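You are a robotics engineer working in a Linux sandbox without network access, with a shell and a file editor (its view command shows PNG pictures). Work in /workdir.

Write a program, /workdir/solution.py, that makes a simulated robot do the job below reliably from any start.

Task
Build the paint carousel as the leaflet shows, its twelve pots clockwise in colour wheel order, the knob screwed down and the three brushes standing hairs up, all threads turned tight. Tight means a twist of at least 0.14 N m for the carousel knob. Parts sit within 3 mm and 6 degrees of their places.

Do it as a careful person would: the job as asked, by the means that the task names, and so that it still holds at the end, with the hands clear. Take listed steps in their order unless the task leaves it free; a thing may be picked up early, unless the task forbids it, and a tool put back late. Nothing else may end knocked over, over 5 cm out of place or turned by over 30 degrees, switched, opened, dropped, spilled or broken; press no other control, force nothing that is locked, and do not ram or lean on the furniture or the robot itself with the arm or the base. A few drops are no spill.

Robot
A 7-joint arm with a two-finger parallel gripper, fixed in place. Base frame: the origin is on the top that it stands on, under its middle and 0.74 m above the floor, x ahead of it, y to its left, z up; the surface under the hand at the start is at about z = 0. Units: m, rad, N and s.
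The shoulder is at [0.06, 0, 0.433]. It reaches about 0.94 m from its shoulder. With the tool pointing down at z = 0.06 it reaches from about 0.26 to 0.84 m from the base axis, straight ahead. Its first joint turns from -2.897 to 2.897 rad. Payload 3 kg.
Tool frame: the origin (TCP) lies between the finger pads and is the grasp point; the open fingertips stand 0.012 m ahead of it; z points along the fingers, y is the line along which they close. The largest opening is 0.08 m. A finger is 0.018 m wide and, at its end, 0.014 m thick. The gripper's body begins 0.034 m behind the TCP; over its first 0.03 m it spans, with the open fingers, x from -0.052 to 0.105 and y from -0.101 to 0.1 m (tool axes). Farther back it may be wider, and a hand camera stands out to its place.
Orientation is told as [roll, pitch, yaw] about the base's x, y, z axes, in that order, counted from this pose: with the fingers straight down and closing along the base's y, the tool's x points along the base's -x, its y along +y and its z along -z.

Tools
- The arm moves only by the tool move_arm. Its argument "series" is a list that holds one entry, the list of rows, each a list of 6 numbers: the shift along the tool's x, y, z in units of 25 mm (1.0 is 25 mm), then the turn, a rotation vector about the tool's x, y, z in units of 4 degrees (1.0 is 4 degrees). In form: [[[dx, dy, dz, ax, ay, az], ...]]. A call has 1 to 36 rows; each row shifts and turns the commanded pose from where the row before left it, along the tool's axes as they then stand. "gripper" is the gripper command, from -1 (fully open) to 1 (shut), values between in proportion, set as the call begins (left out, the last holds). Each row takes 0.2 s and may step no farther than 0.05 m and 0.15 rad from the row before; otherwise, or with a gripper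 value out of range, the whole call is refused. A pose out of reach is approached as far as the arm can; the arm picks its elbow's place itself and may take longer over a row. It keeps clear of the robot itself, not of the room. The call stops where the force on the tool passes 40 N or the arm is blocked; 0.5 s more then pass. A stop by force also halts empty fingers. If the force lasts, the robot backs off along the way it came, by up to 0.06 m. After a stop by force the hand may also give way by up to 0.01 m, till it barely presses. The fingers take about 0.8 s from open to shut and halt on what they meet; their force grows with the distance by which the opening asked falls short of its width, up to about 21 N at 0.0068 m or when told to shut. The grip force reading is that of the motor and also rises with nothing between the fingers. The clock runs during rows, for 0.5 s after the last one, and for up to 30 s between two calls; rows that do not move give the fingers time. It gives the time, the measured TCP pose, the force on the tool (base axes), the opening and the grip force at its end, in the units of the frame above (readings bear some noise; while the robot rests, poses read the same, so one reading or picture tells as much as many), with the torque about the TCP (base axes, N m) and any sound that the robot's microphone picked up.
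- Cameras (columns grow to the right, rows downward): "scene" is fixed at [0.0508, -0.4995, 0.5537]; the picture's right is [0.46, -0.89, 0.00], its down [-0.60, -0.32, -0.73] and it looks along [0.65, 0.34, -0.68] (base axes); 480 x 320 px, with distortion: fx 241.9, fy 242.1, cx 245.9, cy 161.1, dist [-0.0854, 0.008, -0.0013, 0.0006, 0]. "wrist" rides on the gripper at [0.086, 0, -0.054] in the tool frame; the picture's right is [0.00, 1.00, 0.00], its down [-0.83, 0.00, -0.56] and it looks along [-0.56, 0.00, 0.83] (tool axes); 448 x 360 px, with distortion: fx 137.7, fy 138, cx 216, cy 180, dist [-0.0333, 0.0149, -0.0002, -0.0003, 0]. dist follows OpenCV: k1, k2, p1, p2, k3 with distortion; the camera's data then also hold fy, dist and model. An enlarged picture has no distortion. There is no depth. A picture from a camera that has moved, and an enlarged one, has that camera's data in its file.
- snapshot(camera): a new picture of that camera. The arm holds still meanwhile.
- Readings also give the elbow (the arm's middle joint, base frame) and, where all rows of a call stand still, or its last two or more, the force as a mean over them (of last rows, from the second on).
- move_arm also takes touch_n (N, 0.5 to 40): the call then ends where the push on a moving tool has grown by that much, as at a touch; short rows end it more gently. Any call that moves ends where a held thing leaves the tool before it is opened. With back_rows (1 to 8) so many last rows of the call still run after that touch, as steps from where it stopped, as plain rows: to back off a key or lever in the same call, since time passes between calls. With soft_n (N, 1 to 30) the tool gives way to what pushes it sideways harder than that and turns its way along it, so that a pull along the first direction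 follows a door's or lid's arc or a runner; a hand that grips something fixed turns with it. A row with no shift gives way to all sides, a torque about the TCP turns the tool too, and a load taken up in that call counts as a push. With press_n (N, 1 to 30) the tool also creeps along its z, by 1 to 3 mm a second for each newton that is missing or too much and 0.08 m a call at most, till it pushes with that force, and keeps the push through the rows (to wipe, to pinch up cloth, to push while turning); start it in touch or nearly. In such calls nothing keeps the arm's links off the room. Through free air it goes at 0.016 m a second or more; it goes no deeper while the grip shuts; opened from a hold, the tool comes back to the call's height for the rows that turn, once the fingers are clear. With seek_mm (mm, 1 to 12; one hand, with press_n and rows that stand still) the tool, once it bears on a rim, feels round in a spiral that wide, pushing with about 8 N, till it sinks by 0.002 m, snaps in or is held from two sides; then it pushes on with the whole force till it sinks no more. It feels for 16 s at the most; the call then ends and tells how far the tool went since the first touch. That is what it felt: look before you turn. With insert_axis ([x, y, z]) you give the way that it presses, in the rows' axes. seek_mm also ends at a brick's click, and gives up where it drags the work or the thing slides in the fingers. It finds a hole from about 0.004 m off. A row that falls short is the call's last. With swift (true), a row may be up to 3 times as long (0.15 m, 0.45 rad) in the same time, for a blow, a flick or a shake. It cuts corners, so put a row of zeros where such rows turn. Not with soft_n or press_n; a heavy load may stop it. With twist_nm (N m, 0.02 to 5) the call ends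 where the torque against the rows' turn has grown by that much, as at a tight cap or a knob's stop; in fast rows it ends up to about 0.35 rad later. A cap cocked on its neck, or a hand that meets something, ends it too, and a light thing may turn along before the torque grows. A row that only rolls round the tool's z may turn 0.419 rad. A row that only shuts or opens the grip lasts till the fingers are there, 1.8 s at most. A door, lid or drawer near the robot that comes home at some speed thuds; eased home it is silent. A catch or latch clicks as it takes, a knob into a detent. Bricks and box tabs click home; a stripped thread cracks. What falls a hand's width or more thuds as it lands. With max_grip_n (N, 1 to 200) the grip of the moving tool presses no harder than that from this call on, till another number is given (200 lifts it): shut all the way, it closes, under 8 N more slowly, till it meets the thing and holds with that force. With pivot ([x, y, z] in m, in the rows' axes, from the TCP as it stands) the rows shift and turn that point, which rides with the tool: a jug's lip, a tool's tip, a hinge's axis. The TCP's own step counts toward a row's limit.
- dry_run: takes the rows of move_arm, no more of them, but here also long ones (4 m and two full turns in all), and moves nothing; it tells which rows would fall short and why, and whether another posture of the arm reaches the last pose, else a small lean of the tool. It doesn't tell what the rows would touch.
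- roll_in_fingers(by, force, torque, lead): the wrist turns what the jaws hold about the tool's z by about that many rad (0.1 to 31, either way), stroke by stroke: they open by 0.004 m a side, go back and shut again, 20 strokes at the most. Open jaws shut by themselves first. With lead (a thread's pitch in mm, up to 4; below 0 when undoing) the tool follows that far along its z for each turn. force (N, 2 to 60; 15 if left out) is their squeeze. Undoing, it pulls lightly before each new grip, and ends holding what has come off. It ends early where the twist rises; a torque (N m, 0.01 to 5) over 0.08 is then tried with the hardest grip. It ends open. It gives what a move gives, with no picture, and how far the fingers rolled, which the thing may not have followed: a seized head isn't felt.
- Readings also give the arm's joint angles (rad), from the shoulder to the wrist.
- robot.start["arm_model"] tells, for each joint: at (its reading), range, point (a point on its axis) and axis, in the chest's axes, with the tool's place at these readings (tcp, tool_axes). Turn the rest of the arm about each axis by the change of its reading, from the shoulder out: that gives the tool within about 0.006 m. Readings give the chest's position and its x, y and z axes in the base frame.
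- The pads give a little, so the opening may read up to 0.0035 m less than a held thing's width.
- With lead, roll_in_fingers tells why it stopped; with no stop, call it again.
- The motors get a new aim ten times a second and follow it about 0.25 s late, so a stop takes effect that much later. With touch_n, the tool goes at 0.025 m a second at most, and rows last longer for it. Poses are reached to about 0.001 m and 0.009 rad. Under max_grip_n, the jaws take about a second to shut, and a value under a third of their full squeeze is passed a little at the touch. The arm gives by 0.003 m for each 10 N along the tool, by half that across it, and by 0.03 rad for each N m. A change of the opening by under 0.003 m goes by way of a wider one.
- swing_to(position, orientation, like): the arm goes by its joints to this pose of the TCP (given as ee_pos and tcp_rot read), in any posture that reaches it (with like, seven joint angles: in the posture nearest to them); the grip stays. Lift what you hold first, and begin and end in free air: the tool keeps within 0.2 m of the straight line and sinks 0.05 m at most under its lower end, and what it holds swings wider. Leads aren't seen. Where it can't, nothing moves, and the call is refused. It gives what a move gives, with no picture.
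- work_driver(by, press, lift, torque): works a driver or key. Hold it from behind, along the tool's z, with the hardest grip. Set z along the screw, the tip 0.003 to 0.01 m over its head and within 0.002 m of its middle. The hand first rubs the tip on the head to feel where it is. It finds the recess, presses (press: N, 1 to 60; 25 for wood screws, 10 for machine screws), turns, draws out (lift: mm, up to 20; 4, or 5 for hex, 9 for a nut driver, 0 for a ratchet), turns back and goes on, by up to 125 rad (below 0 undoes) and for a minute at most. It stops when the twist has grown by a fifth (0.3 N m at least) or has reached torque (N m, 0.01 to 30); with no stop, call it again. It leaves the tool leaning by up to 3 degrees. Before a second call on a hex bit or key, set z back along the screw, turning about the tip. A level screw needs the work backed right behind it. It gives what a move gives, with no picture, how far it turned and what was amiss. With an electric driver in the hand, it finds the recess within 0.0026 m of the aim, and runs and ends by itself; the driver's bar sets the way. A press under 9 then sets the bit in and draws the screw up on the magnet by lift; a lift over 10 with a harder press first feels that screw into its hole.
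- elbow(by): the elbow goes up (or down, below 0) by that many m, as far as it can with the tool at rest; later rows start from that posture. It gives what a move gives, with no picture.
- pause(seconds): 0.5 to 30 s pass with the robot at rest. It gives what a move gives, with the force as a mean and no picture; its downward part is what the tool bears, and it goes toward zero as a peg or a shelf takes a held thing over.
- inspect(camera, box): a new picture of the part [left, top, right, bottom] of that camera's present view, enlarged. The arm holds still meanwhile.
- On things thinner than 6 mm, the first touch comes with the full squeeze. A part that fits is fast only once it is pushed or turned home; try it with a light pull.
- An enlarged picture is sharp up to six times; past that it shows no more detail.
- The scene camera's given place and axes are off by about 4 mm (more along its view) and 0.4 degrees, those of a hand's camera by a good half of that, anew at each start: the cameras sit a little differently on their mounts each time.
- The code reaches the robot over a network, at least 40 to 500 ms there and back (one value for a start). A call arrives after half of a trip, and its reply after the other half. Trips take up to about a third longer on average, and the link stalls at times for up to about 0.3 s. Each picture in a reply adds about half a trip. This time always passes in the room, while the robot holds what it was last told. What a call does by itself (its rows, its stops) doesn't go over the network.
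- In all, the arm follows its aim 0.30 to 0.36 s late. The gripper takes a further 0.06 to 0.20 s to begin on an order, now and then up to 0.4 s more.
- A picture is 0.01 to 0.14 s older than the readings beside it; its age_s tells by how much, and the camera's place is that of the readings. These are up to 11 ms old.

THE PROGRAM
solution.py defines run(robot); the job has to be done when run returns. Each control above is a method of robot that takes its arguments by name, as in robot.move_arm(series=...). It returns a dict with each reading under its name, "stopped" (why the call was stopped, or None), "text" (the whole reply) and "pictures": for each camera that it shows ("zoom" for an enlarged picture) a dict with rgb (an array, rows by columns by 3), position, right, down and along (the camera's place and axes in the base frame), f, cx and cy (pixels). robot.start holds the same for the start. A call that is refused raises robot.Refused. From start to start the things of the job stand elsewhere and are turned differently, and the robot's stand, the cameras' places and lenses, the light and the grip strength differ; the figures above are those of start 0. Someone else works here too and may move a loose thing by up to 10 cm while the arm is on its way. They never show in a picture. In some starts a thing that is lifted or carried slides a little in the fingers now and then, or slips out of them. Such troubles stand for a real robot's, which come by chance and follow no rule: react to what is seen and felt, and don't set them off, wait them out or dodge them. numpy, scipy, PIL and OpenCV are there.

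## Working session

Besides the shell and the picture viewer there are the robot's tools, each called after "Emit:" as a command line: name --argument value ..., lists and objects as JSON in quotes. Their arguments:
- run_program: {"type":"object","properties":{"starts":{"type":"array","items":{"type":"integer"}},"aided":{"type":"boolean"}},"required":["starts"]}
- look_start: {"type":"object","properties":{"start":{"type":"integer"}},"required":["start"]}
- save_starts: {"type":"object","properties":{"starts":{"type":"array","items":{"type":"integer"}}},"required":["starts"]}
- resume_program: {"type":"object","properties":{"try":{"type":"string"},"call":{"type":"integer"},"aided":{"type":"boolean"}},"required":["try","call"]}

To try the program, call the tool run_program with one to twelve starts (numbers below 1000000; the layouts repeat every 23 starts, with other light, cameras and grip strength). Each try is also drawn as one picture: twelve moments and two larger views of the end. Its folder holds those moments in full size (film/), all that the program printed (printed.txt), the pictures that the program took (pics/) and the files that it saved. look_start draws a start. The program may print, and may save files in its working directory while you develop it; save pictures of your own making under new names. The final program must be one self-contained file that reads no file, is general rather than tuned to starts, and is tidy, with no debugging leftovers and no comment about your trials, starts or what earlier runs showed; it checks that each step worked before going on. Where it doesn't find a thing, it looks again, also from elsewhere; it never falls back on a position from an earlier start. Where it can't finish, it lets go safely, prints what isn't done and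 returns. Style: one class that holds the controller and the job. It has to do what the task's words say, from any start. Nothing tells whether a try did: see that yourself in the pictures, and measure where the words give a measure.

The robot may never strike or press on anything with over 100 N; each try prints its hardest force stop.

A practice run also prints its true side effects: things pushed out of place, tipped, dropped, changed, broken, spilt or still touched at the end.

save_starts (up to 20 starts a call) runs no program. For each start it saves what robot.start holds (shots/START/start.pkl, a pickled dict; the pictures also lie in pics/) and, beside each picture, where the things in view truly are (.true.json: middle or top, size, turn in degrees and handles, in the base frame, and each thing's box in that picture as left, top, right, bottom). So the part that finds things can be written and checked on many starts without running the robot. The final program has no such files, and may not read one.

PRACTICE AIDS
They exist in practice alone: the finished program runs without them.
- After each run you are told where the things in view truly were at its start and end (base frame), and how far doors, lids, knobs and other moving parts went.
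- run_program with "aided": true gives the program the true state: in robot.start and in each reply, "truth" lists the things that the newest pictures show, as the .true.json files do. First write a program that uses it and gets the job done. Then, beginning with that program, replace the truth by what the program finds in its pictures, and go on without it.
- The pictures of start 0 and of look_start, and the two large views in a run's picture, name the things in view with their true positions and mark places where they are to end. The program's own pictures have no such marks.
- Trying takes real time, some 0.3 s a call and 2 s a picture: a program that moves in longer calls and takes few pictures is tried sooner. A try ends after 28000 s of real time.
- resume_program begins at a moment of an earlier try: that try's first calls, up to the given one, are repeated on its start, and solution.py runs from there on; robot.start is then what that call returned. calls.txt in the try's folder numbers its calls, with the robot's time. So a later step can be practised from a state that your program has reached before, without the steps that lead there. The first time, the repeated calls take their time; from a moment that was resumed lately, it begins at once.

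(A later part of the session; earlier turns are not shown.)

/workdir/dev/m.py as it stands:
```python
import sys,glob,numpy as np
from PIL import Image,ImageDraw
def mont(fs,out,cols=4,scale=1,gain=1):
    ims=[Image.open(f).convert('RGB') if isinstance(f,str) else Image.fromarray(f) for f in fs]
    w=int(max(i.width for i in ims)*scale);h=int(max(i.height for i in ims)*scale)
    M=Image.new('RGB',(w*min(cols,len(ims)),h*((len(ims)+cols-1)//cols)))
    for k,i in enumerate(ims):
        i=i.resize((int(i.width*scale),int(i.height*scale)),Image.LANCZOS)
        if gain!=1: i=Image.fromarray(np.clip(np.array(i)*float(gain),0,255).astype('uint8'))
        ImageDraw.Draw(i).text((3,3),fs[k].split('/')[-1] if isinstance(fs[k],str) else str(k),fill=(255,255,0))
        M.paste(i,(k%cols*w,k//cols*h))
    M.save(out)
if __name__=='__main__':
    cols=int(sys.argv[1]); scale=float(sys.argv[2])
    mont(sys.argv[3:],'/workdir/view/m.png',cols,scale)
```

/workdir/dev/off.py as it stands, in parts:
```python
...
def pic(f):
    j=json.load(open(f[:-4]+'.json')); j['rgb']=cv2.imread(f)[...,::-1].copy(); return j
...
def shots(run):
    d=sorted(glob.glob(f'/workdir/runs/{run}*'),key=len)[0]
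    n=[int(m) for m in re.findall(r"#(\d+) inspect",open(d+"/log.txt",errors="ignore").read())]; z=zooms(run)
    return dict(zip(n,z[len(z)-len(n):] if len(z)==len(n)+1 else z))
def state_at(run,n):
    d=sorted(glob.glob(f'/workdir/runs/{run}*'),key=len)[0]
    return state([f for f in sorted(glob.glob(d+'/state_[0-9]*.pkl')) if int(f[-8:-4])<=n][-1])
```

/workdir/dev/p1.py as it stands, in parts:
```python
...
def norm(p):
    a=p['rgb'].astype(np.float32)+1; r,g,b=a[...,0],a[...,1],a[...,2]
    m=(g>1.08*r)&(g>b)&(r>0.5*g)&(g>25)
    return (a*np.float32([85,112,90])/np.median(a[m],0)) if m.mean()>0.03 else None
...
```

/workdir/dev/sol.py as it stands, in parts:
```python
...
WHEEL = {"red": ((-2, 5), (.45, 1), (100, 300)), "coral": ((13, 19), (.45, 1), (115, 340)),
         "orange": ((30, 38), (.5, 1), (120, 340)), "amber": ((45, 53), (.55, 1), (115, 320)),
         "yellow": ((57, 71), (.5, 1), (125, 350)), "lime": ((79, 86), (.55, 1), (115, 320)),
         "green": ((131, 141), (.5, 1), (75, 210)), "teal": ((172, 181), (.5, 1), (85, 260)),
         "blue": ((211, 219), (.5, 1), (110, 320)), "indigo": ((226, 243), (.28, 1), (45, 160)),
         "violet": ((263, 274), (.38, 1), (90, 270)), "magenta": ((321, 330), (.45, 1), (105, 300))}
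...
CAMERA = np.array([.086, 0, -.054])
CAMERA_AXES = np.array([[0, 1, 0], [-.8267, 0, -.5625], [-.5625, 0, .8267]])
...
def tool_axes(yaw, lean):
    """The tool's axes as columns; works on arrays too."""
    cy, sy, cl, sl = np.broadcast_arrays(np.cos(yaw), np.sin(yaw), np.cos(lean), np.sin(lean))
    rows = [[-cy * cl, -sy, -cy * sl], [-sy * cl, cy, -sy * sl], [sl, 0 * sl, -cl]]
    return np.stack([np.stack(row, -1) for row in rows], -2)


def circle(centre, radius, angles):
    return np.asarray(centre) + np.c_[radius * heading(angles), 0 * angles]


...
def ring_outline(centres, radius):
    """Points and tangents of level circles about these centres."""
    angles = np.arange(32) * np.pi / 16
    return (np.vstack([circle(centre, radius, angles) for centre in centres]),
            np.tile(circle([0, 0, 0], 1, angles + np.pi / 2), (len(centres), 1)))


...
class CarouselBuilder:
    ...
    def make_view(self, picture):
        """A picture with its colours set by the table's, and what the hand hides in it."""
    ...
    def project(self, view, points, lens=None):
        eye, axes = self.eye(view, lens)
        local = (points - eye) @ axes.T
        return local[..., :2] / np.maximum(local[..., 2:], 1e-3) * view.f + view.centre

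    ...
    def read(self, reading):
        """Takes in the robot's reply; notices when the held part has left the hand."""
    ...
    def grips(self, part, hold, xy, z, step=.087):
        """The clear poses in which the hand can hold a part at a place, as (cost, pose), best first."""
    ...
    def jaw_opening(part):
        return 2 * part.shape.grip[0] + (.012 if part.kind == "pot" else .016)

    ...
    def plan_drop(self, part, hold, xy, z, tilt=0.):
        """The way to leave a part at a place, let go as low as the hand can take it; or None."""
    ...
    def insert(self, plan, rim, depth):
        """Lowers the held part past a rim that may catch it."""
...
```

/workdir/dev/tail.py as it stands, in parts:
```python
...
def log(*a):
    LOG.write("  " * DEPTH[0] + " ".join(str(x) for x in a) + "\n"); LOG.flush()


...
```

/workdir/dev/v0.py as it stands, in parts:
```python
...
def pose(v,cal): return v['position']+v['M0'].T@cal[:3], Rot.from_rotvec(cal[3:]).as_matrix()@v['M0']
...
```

View /workdir/view/m.png

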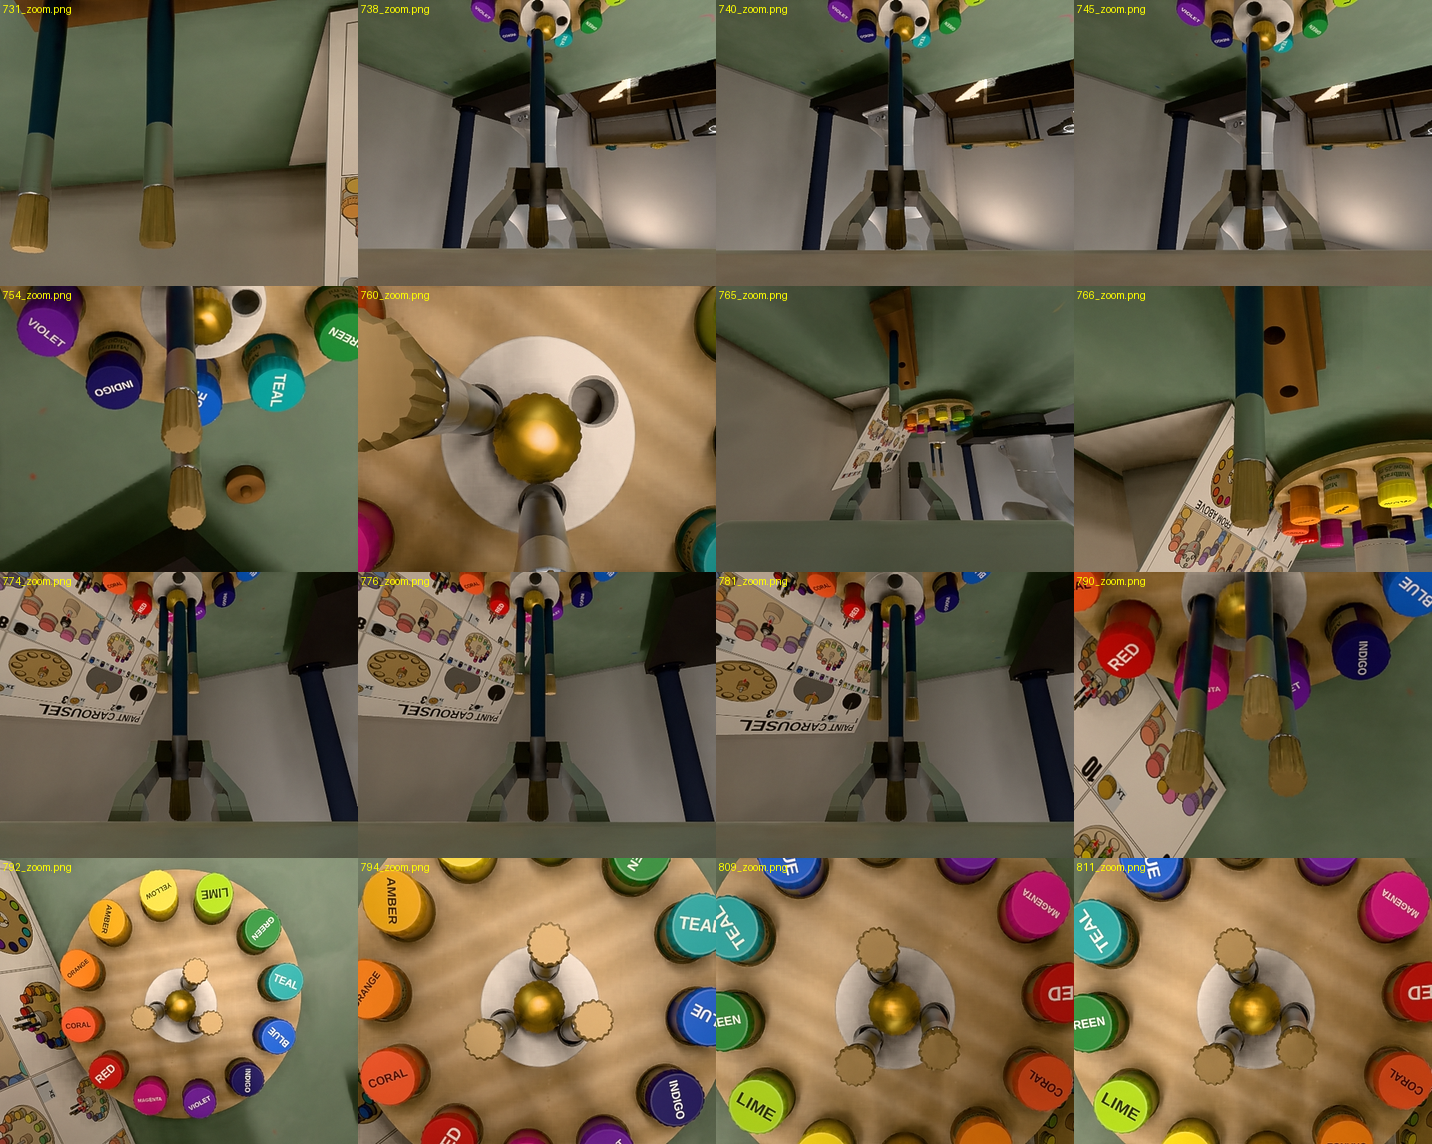

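```bash
cd /workdir; grep -a "calibrate\|< measure_post" runs/044_start204/log.txt | cut -c1-150; python - <<'EOF'
import sys; sys.path.insert(0,'dev')
from off import *
s=shots('044_start204'); c=state_at('044_start204',9999)
c.opening=.026
holes=[[.261,.3681],[.2781,.3954],[.2933,.3649]]
ims=[]
for k in (733,747,749):
    v=c.make_view(pic(s[k])); im=np.clip(v.rgb,0,255).astype('uint8').copy(); print(v.position,v.f)
    for h in holes:
        for z,r,col in ((.25,.006,(255,0,255)),(.135,.0068,(0,255,255))):
            for p in c.project(v,ring_outline([[*h,z]],r)[0]): cv2.circle(im,tuple(int(round(q)) for q in p),1,col,-1)
    for p in c.project(v,ring_outline([[*c.foot.xy,.135]],.0289)[0]): cv2.circle(im,tuple(int(round(q)) for q in p),1,(255,0,0),-1)
    ims.append(im[...,::-1])
cv2.imwrite('view/m.png',cv2.resize(np.hstack(ims),None,fx=1.2,fy=1.2))
EOF
```

```text
      > calibrate
        fit calibrate [ 0.1087  0.3154  0.0002 -0.003  -0.0031  0.0019  0.004  -0.    ] support 0.88
      < calibrate  [ 0.0002 -0.003  -0.0031  0.0019  0.004  -0.    ] 
        < measure_post  [0.2778 0.3763] 
          < measure_post  [0.2779 0.3767] 
          < measure_post  [0.2783 0.3765] 
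          < measure_post  [0.2779 0.3765] 
          < measure_post  [0.2779 0.3764] 
        < measure_post  [0.2779 0.3769] 
[0.2771 0.3764 0.4296] 742.1
[0.2782 0.3748 0.4301] 753.2
[0.2784 0.3774 0.4299] 742.1
```

View /workdir/view/m.png

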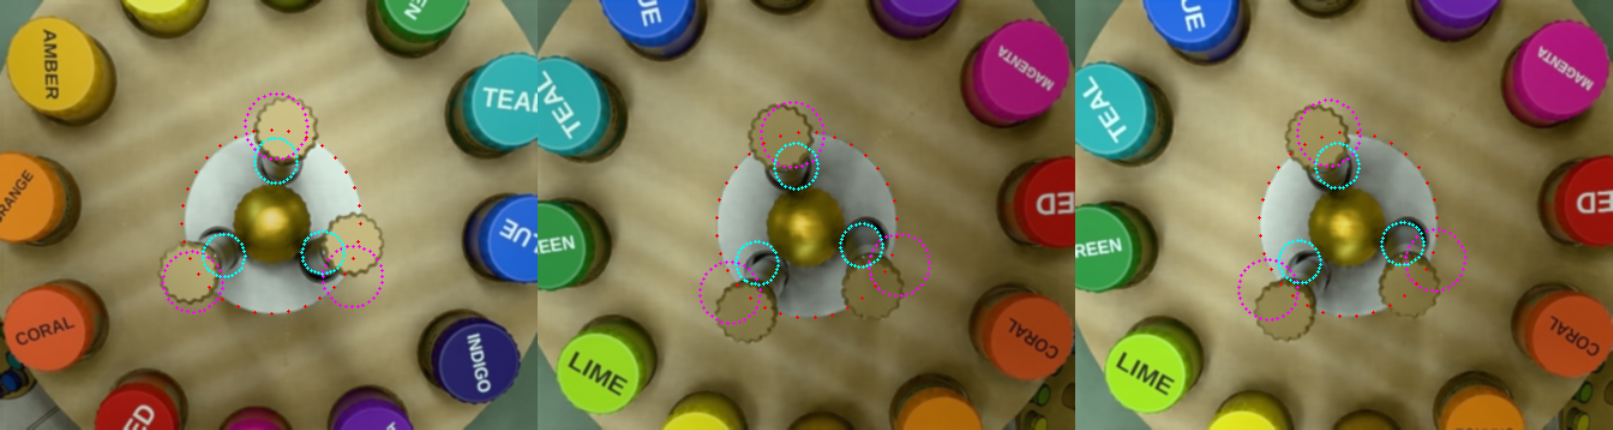

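```bash
cd /workdir; python - <<'EOF'
import sys; sys.path.insert(0,'dev')
from off import *
c=state_at('044_start209',660)
b=c.parts['brush 2']; print(c.foot.xy,[(x.state,x.xy) for x in c.brushes],c.leaflet)
b.state='held'
for xy in (np.array([.3848,.2854]),np.array([.3962,.3172])):
  for L in (-.85,-.72,-.62,-.581,-.55,-.5,-.45,-.35,-.25,0,.25,.45):
    h=Record(offset=np.array([0,0,.1214]),lean=L,tilt=0.,sweep=0.,yaw=None,opening=c.jaw_opening(b))
    g=c.grips(b,h,xy,.1)
    p=c.plan_drop(b,h,xy,.1)
    print(xy,L,len(g),[(round(float(a),1),round(float(q[3]),2)) for a,q in g[:14]],p and (round(p.cost,2),round(p.pose[3],2)))
EOF
```

```text
[0.3998 0.2977] [('mounted', array([0.4178, 0.2905])), ('loose', array([0.6175, 0.4582])), ('loose', array([0.5701, 0.4651]))] namespace(middle=array([0.2811, 0.4967]), back=array([-0.0042,  1.    ]), along=array([-1.    , -0.0042]), half=0.213)
[0.3848 0.2854] -0.85 0 [] None
[0.3848 0.2854] -0.72 0 [] None
[0.3848 0.2854] -0.62 0 [] None
[0.3848 0.2854] -0.581 0 [] None
[0.3848 0.2854] -0.55 6 [(1.4, 0.52), (1.6, 0.61), (1.7, 0.7), (1.9, 0.78), (2.6, 0.87), (3.6, 0.96)] (np.float64(1.36), np.float64(0.52))
[0.3848 0.2854] -0.5 6 [(1.1, 0.52), (1.3, 0.61), (1.5, 0.7), (1.7, 0.78), (2.3, 0.87), (3.1, 0.96)] (np.float64(1.08), np.float64(0.52))
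[0.3848 0.2854] -0.45 13 [(1.0, 0.52), (1.0, 0.18), (1.0, 0.26), (1.1, 0.09), (1.1, 0.35), (1.2, 0.0), (1.2, 0.61), (1.3, 0.44), (1.3, -0.09), (1.5, 0.7), (1.7, 0.78), (2.3, 0.87), (3.0, 0.96)] (np.float64(0.98), np.float64(0.52))
[0.3848 0.2854] -0.35 18 [(0.3, 0.18), (0.3, 0.09), (0.3, 0.26), (0.3, 0.0), (0.3, 0.35), (0.4, -0.09), (0.4, 0.44), (0.6, 0.52), (0.7, -0.17), (1.0, 0.61), (1.1, -0.26), (1.3, 0.7), (1.4, -0.35), (1.5, 0.78)] (np.float64(0.29), np.float64(0.18))
[0.3848 0.2854] -0.25 21 [(0.3, 0.0), (0.3, 0.09), (0.3, -0.09), (0.3, 0.18), (0.3, 0.26), (0.4, 0.35), (0.4, -0.17), (0.5, 0.44), (0.6, -0.26), (0.6, 0.52), (0.8, -0.35), (0.8, 0.61), (1.1, 0.7), (1.1, -0.43)] (np.float64(0.28), np.float64(0.0))
[0.3848 0.2854] 0 45 [(0.7, 3.31), (0.8, 3.22), (0.8, 3.39), (0.9, 0.18), (0.9, 3.13), (0.9, 3.48), (0.9, 0.09), (1.0, 3.66), (1.0, 3.57), (1.0, 3.05), (1.0, 2.96), (1.0, 0.26), (1.1, 0.0), (1.1, 0.35)] (np.float64(0.69), np.float64(3.31))
[0.3848 0.2854] 0.25 19 [(0.1, 3.13), (0.1, 3.22), (0.2, 3.31), (0.2, 3.05), (0.2, 3.39), (0.2, 3.48), (0.3, 2.96), (0.3, 3.57), (0.4, 2.87), (0.5, 3.66), (0.7, 3.74), (0.7, 2.79), (0.9, 3.83), (0.9, 2.7)] (np.float64(0.13), np.float64(3.13))
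[0.3848 0.2854] 0.45 20 [(0.2, 3.31), (0.2, 3.22), (0.2, 3.39), (0.2, 3.13), (0.3, 3.48), (0.3, 3.05), (0.4, 3.57), (0.5, 2.96), (0.6, 2.87), (0.8, 3.66), (0.9, 2.79), (1.1, 3.74), (1.1, 2.7), (1.3, 3.83)] (np.float64(0.18), np.float64(3.31))
[0.3962 0.3172] -0.85 0 [] None
[0.3962 0.3172] -0.72 0 [] None
[0.3962 0.3172] -0.62 0 [] None
[0.3962 0.3172] -0.581 0 [] None
[0.3962 0.3172] -0.55 0 [] None
[0.3962 0.3172] -0.5 0 [] None
[0.3962 0.3172] -0.45 2 [(3.0, -0.14), (4.0, -0.05)] (np.float64(2.97), np.float64(-0.14))
[0.3962 0.3172] -0.35 6 [(1.3, -0.4), (1.3, -0.31), (1.3, -0.48), (1.4, -0.22), (2.1, -0.14), (3.2, -0.05)] (np.float64(1.26), np.float64(-0.4))
[0.3962 0.3172] -0.25 10 [(0.6, -0.48), (0.6, -0.4), (0.7, -0.57), (0.8, -0.31), (0.9, -0.66), (1.0, -0.75), (1.2, -0.22), (1.9, -0.14), (2.9, -0.05), (4.2, 0.04)] (np.float64(0.59), np.float64(-0.48))
[0.3962 0.3172] 0 37 [(0.7, 2.21), (0.7, 2.3), (0.8, 2.39), (0.8, 2.13), (0.8, -0.92), (0.9, -0.83), (0.9, 2.47), (0.9, 2.56), (0.9, 2.04), (0.9, 1.95), (1.0, -0.75), (1.0, 2.65), (1.0, 1.86), (1.0, -0.66)] (np.float64(0.67), np.float64(2.21))
[0.3962 0.3172] 0.25 22 [(0.1, 2.39), (0.1, 2.3), (0.1, 2.21), (0.1, 2.13), (0.1, 2.47), (0.1, 2.04), (0.2, 2.56), (0.2, 1.95), (0.3, 2.65), (0.3, 1.86), (0.4, 2.73), (0.4, 1.78), (0.6, 2.82), (0.6, 1.69)] (np.float64(0.12), np.float64(2.39))
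[0.3962 0.3172] 0.45 20 [(0.1, 2.21), (0.1, 2.3), (0.2, 2.13), (0.2, 2.39), (0.2, 2.04), (0.2, 2.47), (0.3, 1.95), (0.3, 2.56), (0.4, 1.86), (0.4, 2.65), (0.6, 1.78), (0.6, 2.73), (0.8, 1.69), (0.8, 2.82)] (np.float64(0.15), np.float64(2.21))
```

```bash
cd /workdir; grep -a -n "^  > step\|> move_aside\|> fetch\|< examine\|> free_pocket.*XX\|> plan_turn\|^ *! step" runs/044_start206/log.txt | cut -c1-110 | tr -s ' ' | paste -sd'|' | fold -w 4000; echo; sed -n '1412,1450p' runs/044_start210/log.txt | cut -c1-200| sed 's/\[\[\[\[.*//'; sed -n '782,803p' runs/044_start211/log.txt | cut -c1-200| sed 's/\[\[\[\[.*//'
```

```text
2: > step foot lost|216: > step washer loose|327: > step turntable loose|353: > move_aside blue|397: ! step RuntimeError('the blue slipped out of the fingers')|415: > step blue lost|447: < examine True |448: > step turntable loose|478: > move_aside blue|573: > move_aside violet|667: > move_aside sleeve|844: > step red loose|927: > step coral loose|960: ! step RuntimeError('the coral is not where it was')|990: > step coral lost|1021: < examine True |1022: > step coral loose|1098: > step orange loose|1174: > step amber loose|1255: > step yellow loose|1350: > step lime loose|1447: > step green loose|1537: > step teal loose|1646: > step blue loose|1717: > step indigo loose|1803: > step violet loose|1876: > step magenta loose|1880: > plan_turn 0.6873 [0. 0. 0.05 0. 0. ]|1980: > step sleeve loose|2067: > step block loose|2147: > step knob loose|2261: > step knob mounted|2311: > step knob mounted|2360: > step knob mounted|2410: > step knob mounted|2461: > step knob mounted|2510: > step knob mounted|2560: > step knob mounted|2610: > step knob mounted|2660: > step knob mounted|2711: > step knob mounted|2749: > step brush 1 loose|2833: > step brush 2 loose|2924: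 > step brush 3 loose

          fit search_hold [-0.0001  0.0005  0.0581 -0.1019] support 0.60
          fit search_hold [ 0.0027  0.0008  0.0541 -0.1039] support 0.73
          fit search_hold [-0.001   0.0007  0.0548 -0.182 ] support 0.77
          fit search_hold [-0.0009  0.0007  0.0547 -0.1816] support 0.79
        < measure_hold True hold([-0.0009  0.0007  0.0547] -0.182) 
        #467 move_arm t=795 rows=5 {touch_n:4.0000} [0.4354, 0.4714, 0.1083] F [0.3, -0.5, -1.2] T [0.01, 0.01, 0.0] w 0.0332 27.6  
        #468 move_arm t=797 rows=3 {touch_n:4.0000} [0.4352, 0.4745, 0.1002] F [0.4, -0.2, 0.0] T [0.01, 0.0, 0.01] w 0.0332 28.2  
        > measure_hold
          #469 inspect [159, 160, 271, 250]
          fit measure_hold [-0.001   0.0007  0.0547 -0.1816] support 0.28
          fit search_hold [-0.0085  0.0008  0.0535  0.0577] support 0.40
          fit search_hold [-0.0094  0.0007  0.0544  0.0579] support 0.39
          fit search_hold [-0.0044  0.0006  0.0522  0.1378] support 0.36
          fit search_hold [-0.002   0.0006  0.0547  0.2183] support 0.35
          fit search_hold [-0.0057  0.0009  0.0544  0.1381] support 0.34
        ! measure_hold RuntimeError('the indigo does not sit properly in the hand')
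      ! insert RuntimeError('the indigo does not sit properly in the hand')
    ! mount RuntimeError('the indigo does not sit properly in the hand')
  ! step RuntimeError('the indigo does not sit properly in the hand')
  > recover
    #470 move_arm t=799 rows=3 {} [0.4385, 0.4731, 0.1178] F [0.6, 0.3, 0.2] T [-0.02, -0.03, -0.01] w 0.0332 28.2  
    > put_down [6]
      > bring fn
        > travel [ 0.3189  0.6402  0.1227  0.4659 -0.1816]
          #471 move_arm t=800 rows=3 {} [0.4388, 0.4726, 0.1577] F [-0.1, 0.2, -0.8] T [-0.02, 0.0, 0.02] w 0.0332 27.7  
          #472 move_arm t=803 rows=10 {} [0.3165, 0.6429, 0.1557] F [-0.7, -0.3, -0.3] T [0.03, -0.01, 0.01] w 0.0332 28.3  
          #473 move_arm t=804 rows=3 {} [0.3201, 0.6389, 0.1229] F [0.7, 0.0, 0.3] T [0.0, -0.02, -0.02] w 0.0332 28.0  
        > measure_hold
          #474 inspect [159, 160, 271, 250]
          fit measure_hold [-0.001   0.0007  0.0547 -0.1816] support 0.06
          fit search_hold [-0.0094  0.0007  0.0547  0.0584] support 0.45
          fit search_hold [-0.0048  0.0007  0.053   0.138 ] support 0.36
          fit search_hold [-0.0107  0.0005  0.0566  0.0584] support 0.34
          fit search_hold [-0.0068  0.0005  0.0566  0.1385] support 0.38
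          fit search_hold [-0.0019  0.0006  0.0546  0.2189] support 0.31
        < measure_hold True hold([-0.0094  0.0007  0.0547] 0.058) 
        > travel [0.3113 0.6364 0.1227 0.4659 0.0584]
          #475 move_arm t=806 rows=2 {} [0.3202, 0.6381, 0.1301] F [0.8, -0.1, 0.4] T [0.02, -0.01, 0.0] w 0.0332 28.0  
          #476 move_arm t=808 rows=4 {} [0.3113, 0.6361, 0.1294] F [0.6, -0.2, -0.5] T [-0.05, 0.01, 0.0] w 0.0332 28.4  
          #229 move_arm t=342 rows=22 {} [0.1212, -0.3316, 0.1642] F [-0.8, -0.4, 0.3] T [-0.01, 0.02, 0.07] w 0.0459 0.0  
          #230 move_arm t=344 rows=4 {} [0.1194, -0.3326, 0.0925] F [0.5, 0.0, -0.2] T [0.03, -0.01, 0.0] w 0.0459 0.0  
        > follow_moves
          #231 inspect [0, 0, 448, 360]
          > find_parts [view] [11] [[-0.2447 -0.5757],[0.3553 0.0243]] 0.6000
          < find_parts {teal:[ 0.0193 -0.3457],indigo:[ 0.0853 -0.2097],magenta:[ 0.0033 -0.5377],sleeve:[ 0.3253 -0.2897],block:[ 0.3073 -0.2097],knob:[ 0.1533 -0.2117]}  
        < follow_moves False  
        > measure_part orange
          #232 inspect [168, 145, 267, 224]
          > locate [view] [orange]
            fit fit_part [-0.0002  0.0006  0.     -0.      0.     -0.    ] support 0.11
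          > look_down [ 0.1204 -0.3316] 0.2160 0.2000 0.0600
            > travel [ 0.129  -0.3421  0.146  -0.8906  0.2   ] 
              #233 move_arm t=346 rows=4 {} [0.1291, -0.3413, 0.1473] F [-0.3, -0.1, -0.1] T [0.01, 0.03, -0.03] w 0.0459 0.1  
              > swing [ 0.129  -0.3421  0.146  -0.8906  0.2   ] [-1.3709  0.2028 -0.0032  2.7398 -0.2455  0.3871 -0.2473]
                #234 swing_to t=348 rows=  [0.1287, -0.3425, 0.1457] F [0.0, 0.2, -0.1] T [0.0, 0.0, 0.0] w 0.0459 0.0  
                #235 pause t=349 rows= {seconds:0.5000} [0.1288, -0.3424, 0.1456] F [-0.28, 0.12, 0.11] T [-0.02, -0.01, 0.01] w 0.0459 0.0  
              < swing True  
          #236 inspect [179, 139, 253, 199]
          > locate [view] [orange]
        ! measure_part RuntimeError('the orange is not where it was')
      ! take RuntimeError('the orange is not where it was')
```

```bash
cd /workdir; sed -n '2205,2312p' runs/044_start206/log.txt | cut -c1-330| sed 's/\[\[\[\[.*//' | grep -av "^ *fit\|^ *> \(locate\|is_over\|look\|trav\)" | awk 'NR<22 || NR%4==0'; sed -n '2711,2749p' runs/044_start206/log.txt | cut -c1-150 | awk 'NR%2==0'; for d in runs/039_* runs/044_*; do echo $d $(grep -a -c "step knob mounted" $d/log.txt) $(grep -a -c "roll_in_f" $d/log.txt); done | paste -sd' '
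```

```text
      > screw_down knob
        #729 move_arm t=1270 rows=3 {gripper:0.0000} [0.3931, 0.2935, 0.1593] F [0.1, -0.11, 0.39] T [-0.03, -0.03, 0.01] w 0.0405 0.1  
        #730 move_arm t=1272 rows=2 {} [0.3921, 0.2938, 0.1595] F [-0.6, 0.0, -1.7] T [0.01, 0.01, 0.0] w 0.0405 0.1  
        #731 move_arm t=1273 rows=2 {} [0.3925, 0.2926, 0.1593] F [0.3, -0.8, 1.2] T [-0.05, -0.02, 0.01] w 0.0405 0.2  
        #732 roll_in_fingers t=1328 rows= {by:15,force:30,torque:0.1900,lead:1.2500} [0.3932, 0.2933, 0.1564] F [-0.08, -0.03, 0.23] T [0.02, 0.0, 0.0] w 0.0375 0.0  {'fingers rolled': 14.992, 'strokes': 6}
        #733 roll_in_fingers t=1392 rows= {by:15,force:30,torque:0.1900,lead:1.2500} [0.3928, 0.2932, 0.1561] F [0.03, -0.06, 0.1] T [-0.02, 0.0, -0.01] w 0.0372 0.1  {'fingers rolled': 14.992, 'strokes': 6}
        > tighten knob
          #734 move_arm t=1393 rows=3 {gripper:0.0000} [0.3928, 0.2932, 0.156] F [-0.04, -0.12, 0.07] T [0.01, -0.01, -0.02] w 0.0404 0.0  
          #735 move_arm t=1397 rows=16 {} [0.3922, 0.295, 0.2039] F [1.1, 0.3, -0.1] T [0.01, -0.04, -0.01] w 0.0404 0.1  
            #736 move_arm t=1400 rows=9 {} [0.3923, 0.2925, 0.2035] F [-0.3, 0.6, -0.1] T [-0.03, 0.03, -0.04] w 0.0404 0.0  
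          #737 move_arm t=1403 rows=12 {touch_n:4.0000} [0.3915, 0.292, 0.1524] F [-0.1, -0.4, 0.0] T [0.01, 0.0, 0.0] w 0.0404 0.1  
          #738 move_arm t=1405 rows=3 {gripper:1.0000} [0.3927, 0.2917, 0.1525] F [2.57, -0.49, 0.2] T [0.0, -0.03, 0.0] w 0.0229 21.1  
          #739 move_arm t=1406 rows=1 {} [0.3927, 0.2919, 0.1525] F [4.7, -1.5, -0.4] T [0.03, 0.08, 0.0] w 0.023 21.1  
          #740 move_arm t=1407 rows=1 {} [0.3926, 0.2919, 0.1525] F [3.1, -0.5, 0.0] T [-0.03, 0.05, -0.01] w 0.023 21.3  
          #741 move_arm t=1408 rows=1 {} [0.3926, 0.2919, 0.1525] F [1.9, -0.9, -0.1] T [-0.03, 0.03, 0.01] w 0.023 21.4  
          #742 move_arm t=1409 rows=1 {} [0.3925, 0.2919, 0.1525] F [3.0, -0.7, -0.3] T [-0.02, 0.09, 0.01] w 0.023 21.0  
          #743 move_arm t=1410 rows=1 {} [0.3925, 0.292, 0.1525] F [2.7, -1.1, -0.2] T [-0.01, 0.07, 0.01] w 0.023 20.7  
          #744 move_arm t=1411 rows=1 {} [0.3925, 0.292, 0.1524] F [2.9, -0.8, 0.6] T [0.01, 0.06, 0.02] w 0.023 20.9  
          #745 move_arm t=1412 rows=1 {} [0.3924, 0.2921, 0.1524] F [0.9, -3.2, 0.9] T [0.03, 0.0, 0.0] w 0.023 21.1  
          #746 move_arm t=1414 rows=1 {} [0.3924, 0.2921, 0.1524] F [-0.2, -0.3, -0.8] T [0.01, 0.0, -0.01] w 0.023 21.1  
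          #747 move_arm t=1415 rows=1 {} [0.3924, 0.2921, 0.1524] F [-0.1, 0.3, 0.5] T [0.01, 0.02, 0.0] w 0.023 21.0  
          #750 move_arm t=1419 rows=1 {} [0.3923, 0.2922, 0.1524] F [0.9, -0.1, 0.3] T [0.05, -0.04, 0.04] w 0.023 21.0  
          #754 move_arm t=1423 rows=1 {} [0.392, 0.2922, 0.1524] F [-2.8, -2.9, 0.2] T [-0.02, -0.06, 0.01] w 0.023 21.4  
          #758 move_arm t=1428 rows=1 {} [0.3919, 0.2923, 0.1523] F [-3.1, -4.5, 4.3] T [-0.03, 0.03, 0.0] w 0.023 21.2  
          #762 move_arm t=1432 rows=1 {} [0.3918, 0.2925, 0.1523] F [0.3, 0.3, 2.6] T [0.0, 0.0, 0.04] w 0.023 20.8  
          #766 move_arm t=1437 rows=1 {} [0.3917, 0.2926, 0.1523] F [1.7, 2.9, 1.0] T [0.03, 0.0, 0.03] w 0.023 20.5  
                #769 move_arm t=1443 rows=4 {} [0.3802, 0.2632, 0.2594] F [-0.5, -0.3, -0.8] T [-0.01, 0.0, -0.04] w 0.0399 0.1  
            < is_overturned False  
    > tighten knob
      #775 move_arm t=1452 rows=12 {touch_n:4.0000} [0.3912, 0.293, 0.1542] F [-0.3, 0.0, 0.4] T [-0.02, 0.0, -0.01] w 0.0399 0.0  
      #779 move_arm t=1457 rows=1 {} [0.3927, 0.2926, 0.1543] F [2.0, 1.2, 3.5] T [0.01, 0.0, 0.03] w 0.0236 21.2  
      #783 move_arm t=1461 rows=1 {} [0.3926, 0.2927, 0.1543] F [3.6, -3.3, 4.4] T [-0.05, -0.1, 0.03] w 0.0236 20.7  
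      #787 move_arm t=1466 rows=1 {} [0.3925, 0.2928, 0.1542] F [4.1, -2.7, 2.3] T [-0.07, -0.02, 0.0] w 0.0236 21.1  
      #791 move_arm t=1470 rows=1 {} [0.3924, 0.2928, 0.1542] F [1.7, -3.2, 2.6] T [0.06, 0.06, 0.06] w 0.0236 20.8  
      #795 move_arm t=1474 rows=1 {} [0.3923, 0.2929, 0.1542] F [7.0, -2.0, 0.8] T [-0.03, 0.03, 0.02] w 0.0236 21.4  
      #799 move_arm t=1478 rows=1 {} [0.3921, 0.2928, 0.1542] F [2.7, -2.0, 2.0] T [0.04, 0.01, 0.04] w 0.0236 20.9  
      #803 move_arm t=1483 rows=1 {} [0.3921, 0.2929, 0.1542] F [2.9, -1.2, 0.4] T [0.05, 0.02, 0.03] w 0.0236 20.8  
      > sits knob [0.3924 0.293 ] 0.1360
        < is_overturned False  
    > tighten knob
    > tighten knob
      > travel [0.3924 0.293  0.2025 1.2225 0.    ]
        #1107 move_arm t=1869 rows=2 {} [0.3937, 0.2934, 0.2035] F [-0.5, -0.7, -0.2] T [-0.03, -0.01, 0.0] w 0.0396 0.0  
      #1109 move_arm t=1874 rows=3 {gripper:1.0000} [0.3918, 0.292, 0.152] F [1.7, -1.04, 0.09] T [-0.03, -0.05, -0.01] w 0.0235 21.4  
      #1111 move_arm t=1877 rows=1 {} [0.3916, 0.2919, 0.1522] F [3.5, 0.0, -3.1] T [0.0, -0.06, 0.06] w 0.0235 20.5  
      #1113 move_arm t=1879 rows=1 {} [0.3917, 0.2922, 0.1525] F [0.6, 0.5, 0.6] T [0.01, 0.01, 0.05] w 0.023 21.2  
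      #1115 move_arm t=1881 rows=1 {} [0.3917, 0.2924, 0.1527] F [2.6, -2.2, -0.3] T [-0.04, -0.01, 0.0] w 0.0229 21.2  
      #1117 move_arm t=1883 rows=1 {} [0.3917, 0.2925, 0.1529] F [0.9, 0.7, 0.0] T [0.02, -0.02, 0.07] w 0.0228 20.8  
      #1119 move_arm t=1886 rows=1 {} [0.3917, 0.2926, 0.1529] F [-1.1, 0.2, 0.6] T [0.03, 0.0, 0.19] w 0.0228 21.1  
      #1121 move_arm t=1888 rows=1 {} [0.3916, 0.2927, 0.1528] F [0.1, -0.6, 0.6] T [0.0, -0.03, 0.15] w 0.0228 21.3  
      #1123 move_arm t=1891 rows=1 {} [0.3914, 0.2925, 0.1528] F [1.5, 2.8, -0.1] T [0.01, -0.07, 0.17] w 0.0228 21.3  
      #1125 move_arm t=1894 rows=1 {} [0.3913, 0.2925, 0.1528] F [-0.2, 0.3, -0.4] T [0.03, 0.0, 0.22] w 0.0228 21.4  
      #1127 move_arm t=1898 rows=5 {} [0.3933, 0.2941, 0.2016] F [-0.2, 0.8, 1.1] T [0.0, -0.02, 0.02] w 0.04 0.1  
        > look_down [0.3924 0.293 ] 0.3122 0 0.1200 None
            #1128 move_arm t=1900 rows=4 {} [0.3799, 0.2614, 0.2583] F [0.3, 0.1, 0.4] T [0.0, 0.02, 0.0] w 0.04 0.2  
        > locate [view] [knob] 0.0065 False
        < locate knob@[0.3917 0.2929] z0.1360 t0.00 f0.92 s0.72  
        < is_overturned False  
    < tighten  twist 0.207 
runs/039_start120 0 3 runs/039_start121 0 3 runs/039_start124 0 3 runs/039_start126 0 3 runs/039_start131 0 3 runs/039_start133 0 3 runs/039_start135 0 0 runs/039_start136 0 3 runs/039_start137 0 3 runs/039_start138 0 3 runs/039_start139 0 3 runs/039_start145 0 3 runs/044_start200 0 3 runs/044_start201 0 3 runs/044_start202 0 3 runs/044_start203 0 0 runs/044_start204 0 3 runs/044_start205 0 3 runs/044_start206 10 2 runs/044_start207 0 3 runs/044_start208 0 3 runs/044_start209 0 3 runs/044_start210 0 3 runs/044_start211 0 3
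```

```bash
cd /workdir; sed -n '1375,1412p' runs/044_start210/log.txt | cut -c1-160| sed 's/\[\[\[\[.*//'; ls runs/044_start210/f04[5-9]* runs/044_start210/f050*; python - <<'EOF'
import sys,glob; sys.path.insert(0,'dev')
from off import *
f=sorted(glob.glob('runs/044_start210/f04[5-9]*hold*'))
mont(f[:12],'/workdir/view/m.png',4,.55)
EOF
```

```text
          fit measure_hold [0.0003 0.0004 0.0383 0.007 ] support 0.84
        < measure_hold False hold([0.0005 0.0002 0.0383] 0.007) 
      < bring plan([0.4374 0.4734 0.0693 0.179  0.007 ] cost 0.01 z 0.031 tilt 0.00 n1/1)  
      > insert plan([0.4374 0.4734 0.0693 0.179  0.007 ] cost 0.01 z 0.031 tilt 0.00 n1/1) 0.0400 0.0055
        #456 move_arm t=781 rows=7 {touch_n:4.0000} [0.4395, 0.4756, 0.0903] F [0.3, -0.1, -0.6] T [0.02, 0.01, 0.01] w 0.0332 27.5  
        #457 move_arm t=783 rows=3 {touch_n:4.0000} [0.4358, 0.4727, 0.0838] F [-0.3, 0.0, -1.1] T [-0.03, 0.04, 0.0] w 0.0332 27.5  
        > measure_hold
          #458 inspect [151, 175, 281, 280]
          fit measure_hold [0.0006 0.0002 0.0383 0.007 ] support 0.71
        < measure_hold False hold([0.0005 0.0002 0.0383] 0.007) 
        #459 move_arm t=785 rows=8 {touch_n:4.0000} [0.4375, 0.4735, 0.0749] F [0.0, -0.8, -0.1] T [-0.04, -0.01, 0.01] w 0.0332 27.7 STOP stopped in row 7: the
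        > measure_hold
          #460 inspect [151, 175, 281, 280]
          fit measure_hold [0.0004 0.0001 0.0383 0.007 ] support 0.60
          fit search_hold [0.001  0.0003 0.0395 0.0083] support 0.67
          fit search_hold [0.0016 0.0004 0.0385 0.0068] support 0.71
          fit search_hold [0.0033 0.0002 0.0388 0.0868] support 0.70
          fit search_hold [0.0001 0.0001 0.0386 0.0062] support 0.64
          fit search_hold [0.0025 0.0002 0.0378 0.0856] support 0.69
        < measure_hold True hold([0.0016 0.0004 0.0385] 0.007) 
        #461 move_arm t=788 rows=5 {touch_n:4.0000} [0.439, 0.4741, 0.0913] F [-0.9, -0.3, -0.1] T [-0.01, 0.0, 0.02] w 0.0332 27.7  
        #462 move_arm t=789 rows=3 {touch_n:4.0000} [0.4386, 0.4731, 0.084] F [0.2, -0.6, 0.0] T [0.01, 0.04, 0.02] w 0.0332 27.6  
        > measure_hold
          #463 inspect [150, 174, 280, 279]
          fit measure_hold [0.0016 0.0004 0.0385 0.0068] support 0.44
          fit search_hold [-0.0039  0.0005  0.049  -0.1588] support 0.80
          fit search_hold [0.0023 0.0003 0.0486 0.0055] support 0.66
          fit search_hold [ 0.0003  0.0005  0.0463 -0.1007] support 0.78
          fit search_hold [-0.0024  0.0005  0.0484 -0.1325] support 0.76
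          fit search_hold [0.001  0.0003 0.0506 0.0056] support 0.71
        < measure_hold True hold([0.0003 0.0005 0.0463] -0.101) 
        #464 move_arm t=791 rows=4 {touch_n:4.0000} [0.4366, 0.4754, 0.0978] F [-0.4, -0.6, -0.7] T [0.01, 0.01, 0.01] w 0.0332 27.8  
        #465 move_arm t=793 rows=3 {touch_n:4.0000} [0.4375, 0.473, 0.0917] F [-0.5, 0.5, -0.3] T [0.03, 0.01, 0.0] w 0.0332 27.8  
        > measure_hold
          #466 inspect [155, 167, 275, 264]
          fit measure_hold [ 0.0001  0.0006  0.0463 -0.1007] support 0.28
          fit search_hold [ 0.001   0.0007  0.0565 -0.1018] support 0.66
          fit search_hold [-0.0001  0.0005  0.0581 -0.1019] support 0.60
runs/044_start210/f0455_measure_hold.jpg
runs/044_start210/f0458_measure_hold.jpg
runs/044_start210/f0460_measure_hold.jpg
runs/044_start210/f0460_search_hold.jpg
runs/044_start210/f0463_measure_hold.jpg
runs/044_start210/f0463_search_hold.jpg
runs/044_start210/f0466_measure_hold.jpg
runs/044_start210/f0466_search_hold.jpg
runs/044_start210/f0469_measure_hold.jpg
runs/044_start210/f0469_search_hold.jpg
runs/044_start210/f0474_measure_hold.jpg
runs/044_start210/f0474_search_hold.jpg
runs/044_start210/f0478_measure_hold.jpg
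runs/044_start210/f0478_search_hold.jpg
runs/044_start210/f0480_measure_hold.jpg
runs/044_start210/f0480_search_hold.jpg
runs/044_start210/f0488_fit_part.jpg
runs/044_start210/f0490_fit_part.jpg
runs/044_start210/f0493_sight_post.jpg
runs/044_start210/f0495_read_wheel.jpg
runs/044_start210/f0507_fit_part.jpg
```

View /workdir/view/m.png

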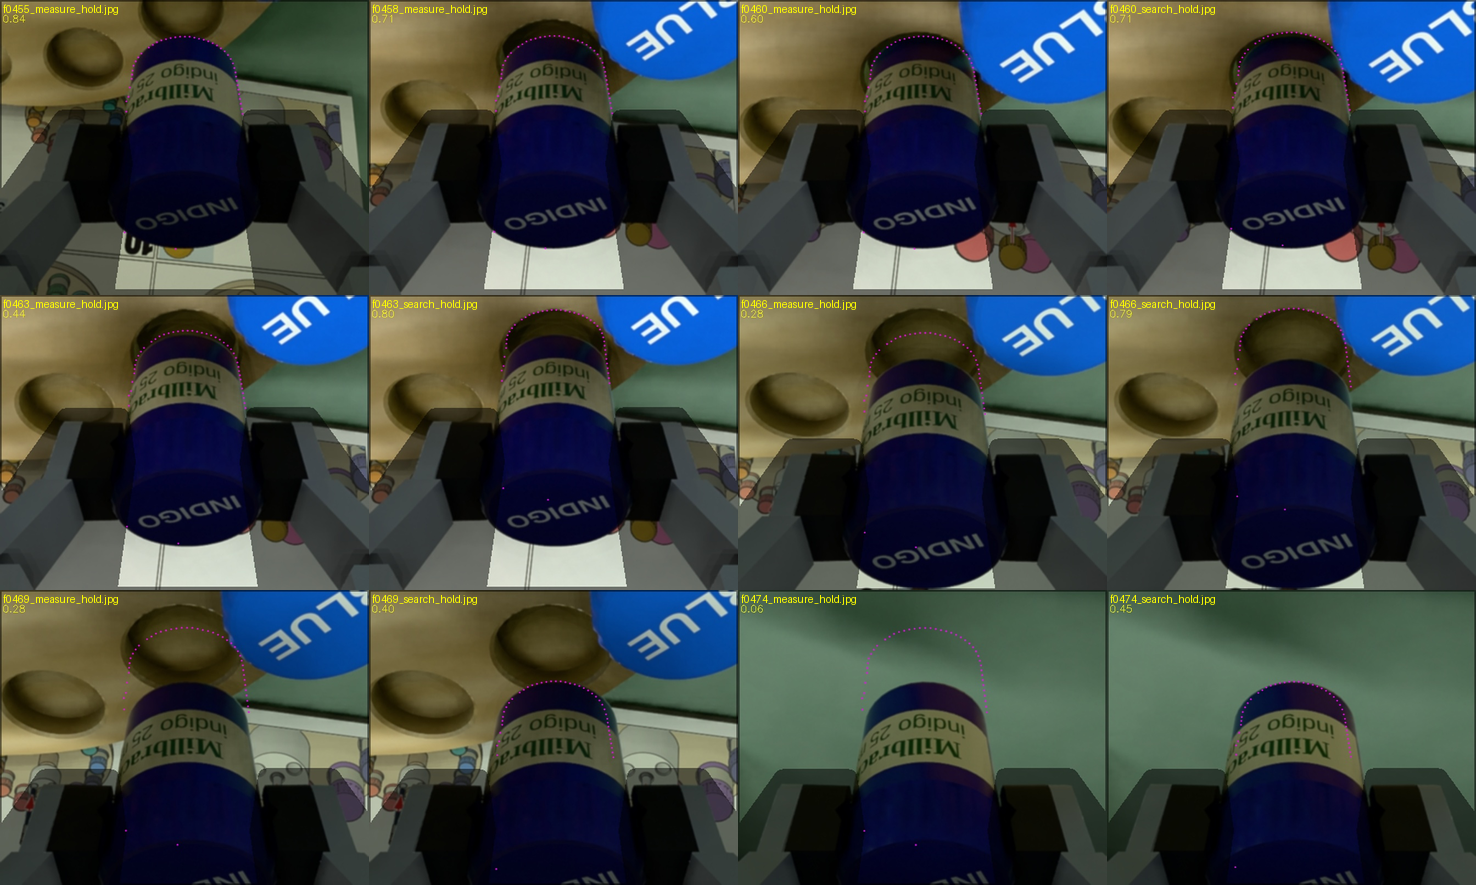

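```bash
cd /workdir; grep -a "roll_in_f" runs/044_start200/log.txt runs/044_start207/log.txt | cut -c1-420; cat > /tmp/a50.py <<'EOF'
import sys,re; sys.path.insert(0,'/workdir/dev')
from off import *
ims=[]
for run in ('044_start210','044_start200','044_start205'):
    s=shots(run); c=state_at(run,9999); L=open(f'/workdir/runs/{run}/log.txt',errors='ignore').read()
    for m in list(re.finditer(r'> take (\w+) fn(?:(?!> take ).)*?> learn_hold True\s+#(\d+) inspect.*?< learn_hold\s+hold\(\[(.*?)\] (\S+?)\)',L,re.S)):
        name,k,off,lean=m.groups()
        if name not in WHEEL: continue
        x=np.r_[np.array(off.split(),float),float(lean)]
        c.opening=.033; v=c.make_view(pic(s[int(k)]))
        tool=v.axes.T@CAMERA_AXES; tcp=v.position-tool@CAMERA
        turn=tool@tool_axes(0.,x[3]).T; shift=tcp-turn@x[:3]
        eye=(c.eye(v)[0]-shift)@turn; a0=np.arctan2(eye[1],eye[0])
        zs=np.arange(.04,0,-.0001); an=a0+np.linspace(-1.1,1.1,150)
        P=np.array([circle([0,0,z],.0166,an) for z in zs])
        im=cv2.remap(v.rgb,np.float32(c.project(v,P@turn.T+shift)),None,cv2.INTER_LINEAR)
        g=np.linalg.norm(im[6:]-im[:-6],axis=2)/(im[3:-3].mean(2)+60); prof=np.median(g,1); z=zs[3:-3]
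        lo=(z<.014)&(z>.003); hi=(z>.018)&(z<.032)
        print(run[-3:],name,'%.4f %.2f  %.4f %.2f'%(z[lo][prof[lo].argmax()],prof[lo].max(),z[hi][prof[hi].argmax()],prof[hi].max()),lean)
        ims.append(np.clip(im,0,255).astype('uint8')[...,::-1])
ims=ims[:36]; ims+=[ims[0]*0]*(-len(ims)%12)
cv2.imwrite('/workdir/view/m.png',cv2.resize(np.vstack([np.hstack(ims[i:i+12]) for i in range(0,len(ims),12)]),None,fx=.7,fy=.55))
EOF
python /tmp/a50.py
```

```text
runs/044_start200/log.txt:        #641 roll_in_fingers t=1028 rows= {by:15,force:30,torque:0.1900,lead:1.2500} [0.3278, 0.4734, 0.1554] F [0.04, -0.22, 0.02] T [0.03, 0.01, 0.0] w 0.0359 0.1  {'fingers rolled': 14.992, 'strokes': 6}
runs/044_start200/log.txt:        #642 roll_in_fingers t=1090 rows= {by:15,force:30,torque:0.1900,lead:1.2500} [0.3271, 0.4738, 0.1533] F [-0.26, 0.18, -0.22] T [0.04, -0.01, -0.03] w 0.0359 0.1  {'fingers rolled': 14.992, 'strokes': 6}
runs/044_start200/log.txt:        #643 roll_in_fingers t=1128 rows= {by:15,force:30,torque:0.1900,lead:1.2500} [0.328, 0.4736, 0.1513] F [-0.03, -0.15, 0.09] T [-0.01, -0.01, -0.04] w 0.0359 0.0 STOP the twist at the wrist rose to the torque asked for {'fingers rolled': 6.528, 'strokes': 4}
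runs/044_start207/log.txt:        #717 roll_in_fingers t=1273 rows= {by:15,force:30,torque:0.1900,lead:1.2500} [0.5823, 0.0423, 0.1553] F [0.05, 0.18, 0.02] T [-0.01, 0.03, -0.01] w 0.0368 0.0  {'fingers rolled': 14.992, 'strokes': 7}
runs/044_start207/log.txt:        #718 roll_in_fingers t=1338 rows= {by:15,force:30,torque:0.1900,lead:1.2500} [0.5824, 0.042, 0.1528] F [0.09, 0.01, -0.33] T [0.0, 0.06, -0.04] w 0.0368 0.1  {'fingers rolled': 14.992, 'strokes': 7}
runs/044_start207/log.txt:        #719 roll_in_fingers t=1376 rows= {by:15,force:30,torque:0.1900,lead:1.2500} [0.5828, 0.0421, 0.1513] F [0.02, 0.15, 0.09] T [0.01, -0.03, 0.03] w 0.0359 0.0 STOP the twist at the wrist rose to the torque asked for {'fingers rolled': 7.592, 'strokes': 5}
210 orange 0.0031 0.32  0.0289 0.31 -0.004
210 lime 0.0031 0.25  0.0319 0.01 0.007
210 red 0.0031 0.21  0.0287 0.10 0.122
210 coral 0.0131 0.24  0.0292 0.32 0.007
210 orange 0.0031 0.33  0.0293 0.32 -0.004
210 amber 0.0031 0.28  0.0292 0.34 0.007
210 yellow 0.0031 0.28  0.0290 0.28 0.002
210 lime 0.0031 0.21  0.0292 0.18 -0.002
210 green 0.0088 0.00  0.0279 0.00 0.581
210 teal 0.0130 0.32  0.0291 0.44 0.003
210 blue 0.0043 0.25  0.0302 0.51 -0.002
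210 indigo 0.0130 0.61  0.0291 0.87 0.007
210 indigo 0.0128 0.58  0.0291 0.79 0.007
210 violet 0.0042 0.11  0.0312 0.01 0.250
210 magenta 0.0031 0.24  0.0295 0.01 -0.002
200 lime 0.0031 0.24  0.0320 0.01 0.003
200 red 0.0031 0.19  0.0290 0.02 -0.005
200 coral 0.0031 0.16  0.0286 0.05 0.251
200 orange 0.0031 0.25  0.0295 0.01 -0.002
200 amber 0.0031 0.21  0.0298 0.01 0.000
200 yellow 0.0031 0.29  0.0290 0.26 -0.002
200 lime 0.0031 0.20  0.0295 0.01 0.005
200 green 0.0129 0.33  0.0290 0.47 0.003
200 teal 0.0132 0.02  0.0273 0.05 0.726
200 blue 0.0128 0.29  0.0290 0.40 0.002
200 indigo 0.0140 0.21  0.0307 0.43 0.248
200 violet 0.0128 0.31  0.0289 0.42 0.003
200 magenta 0.0047 0.18  0.0307 0.24 0.249
205 amber 0.0031 0.24  0.0292 0.21 0.000
205 red 0.0053 0.13  0.0289 0.01 0.257
205 coral 0.0031 0.23  0.0288 0.15 0.000
205 orange 0.0042 0.16  0.0306 0.10 0.246
205 amber 0.0031 0.28  0.0320 0.01 -0.004
205 yellow 0.0043 0.24  0.0283 0.01 0.253
205 lime 0.0031 0.20  0.0291 0.13 -0.004
205 green 0.0043 0.15  0.0319 0.01 0.000
205 teal 0.0031 0.19  0.0301 0.02 0.004
205 blue 0.0066 0.02  0.0280 0.37 -0.002
205 indigo 0.0140 0.27  0.0308 0.49 0.249
205 violet 0.0031 0.19  0.0282 0.04 -0.000
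205 magenta 0.0031 0.16  0.0320 0.03 0.244
```

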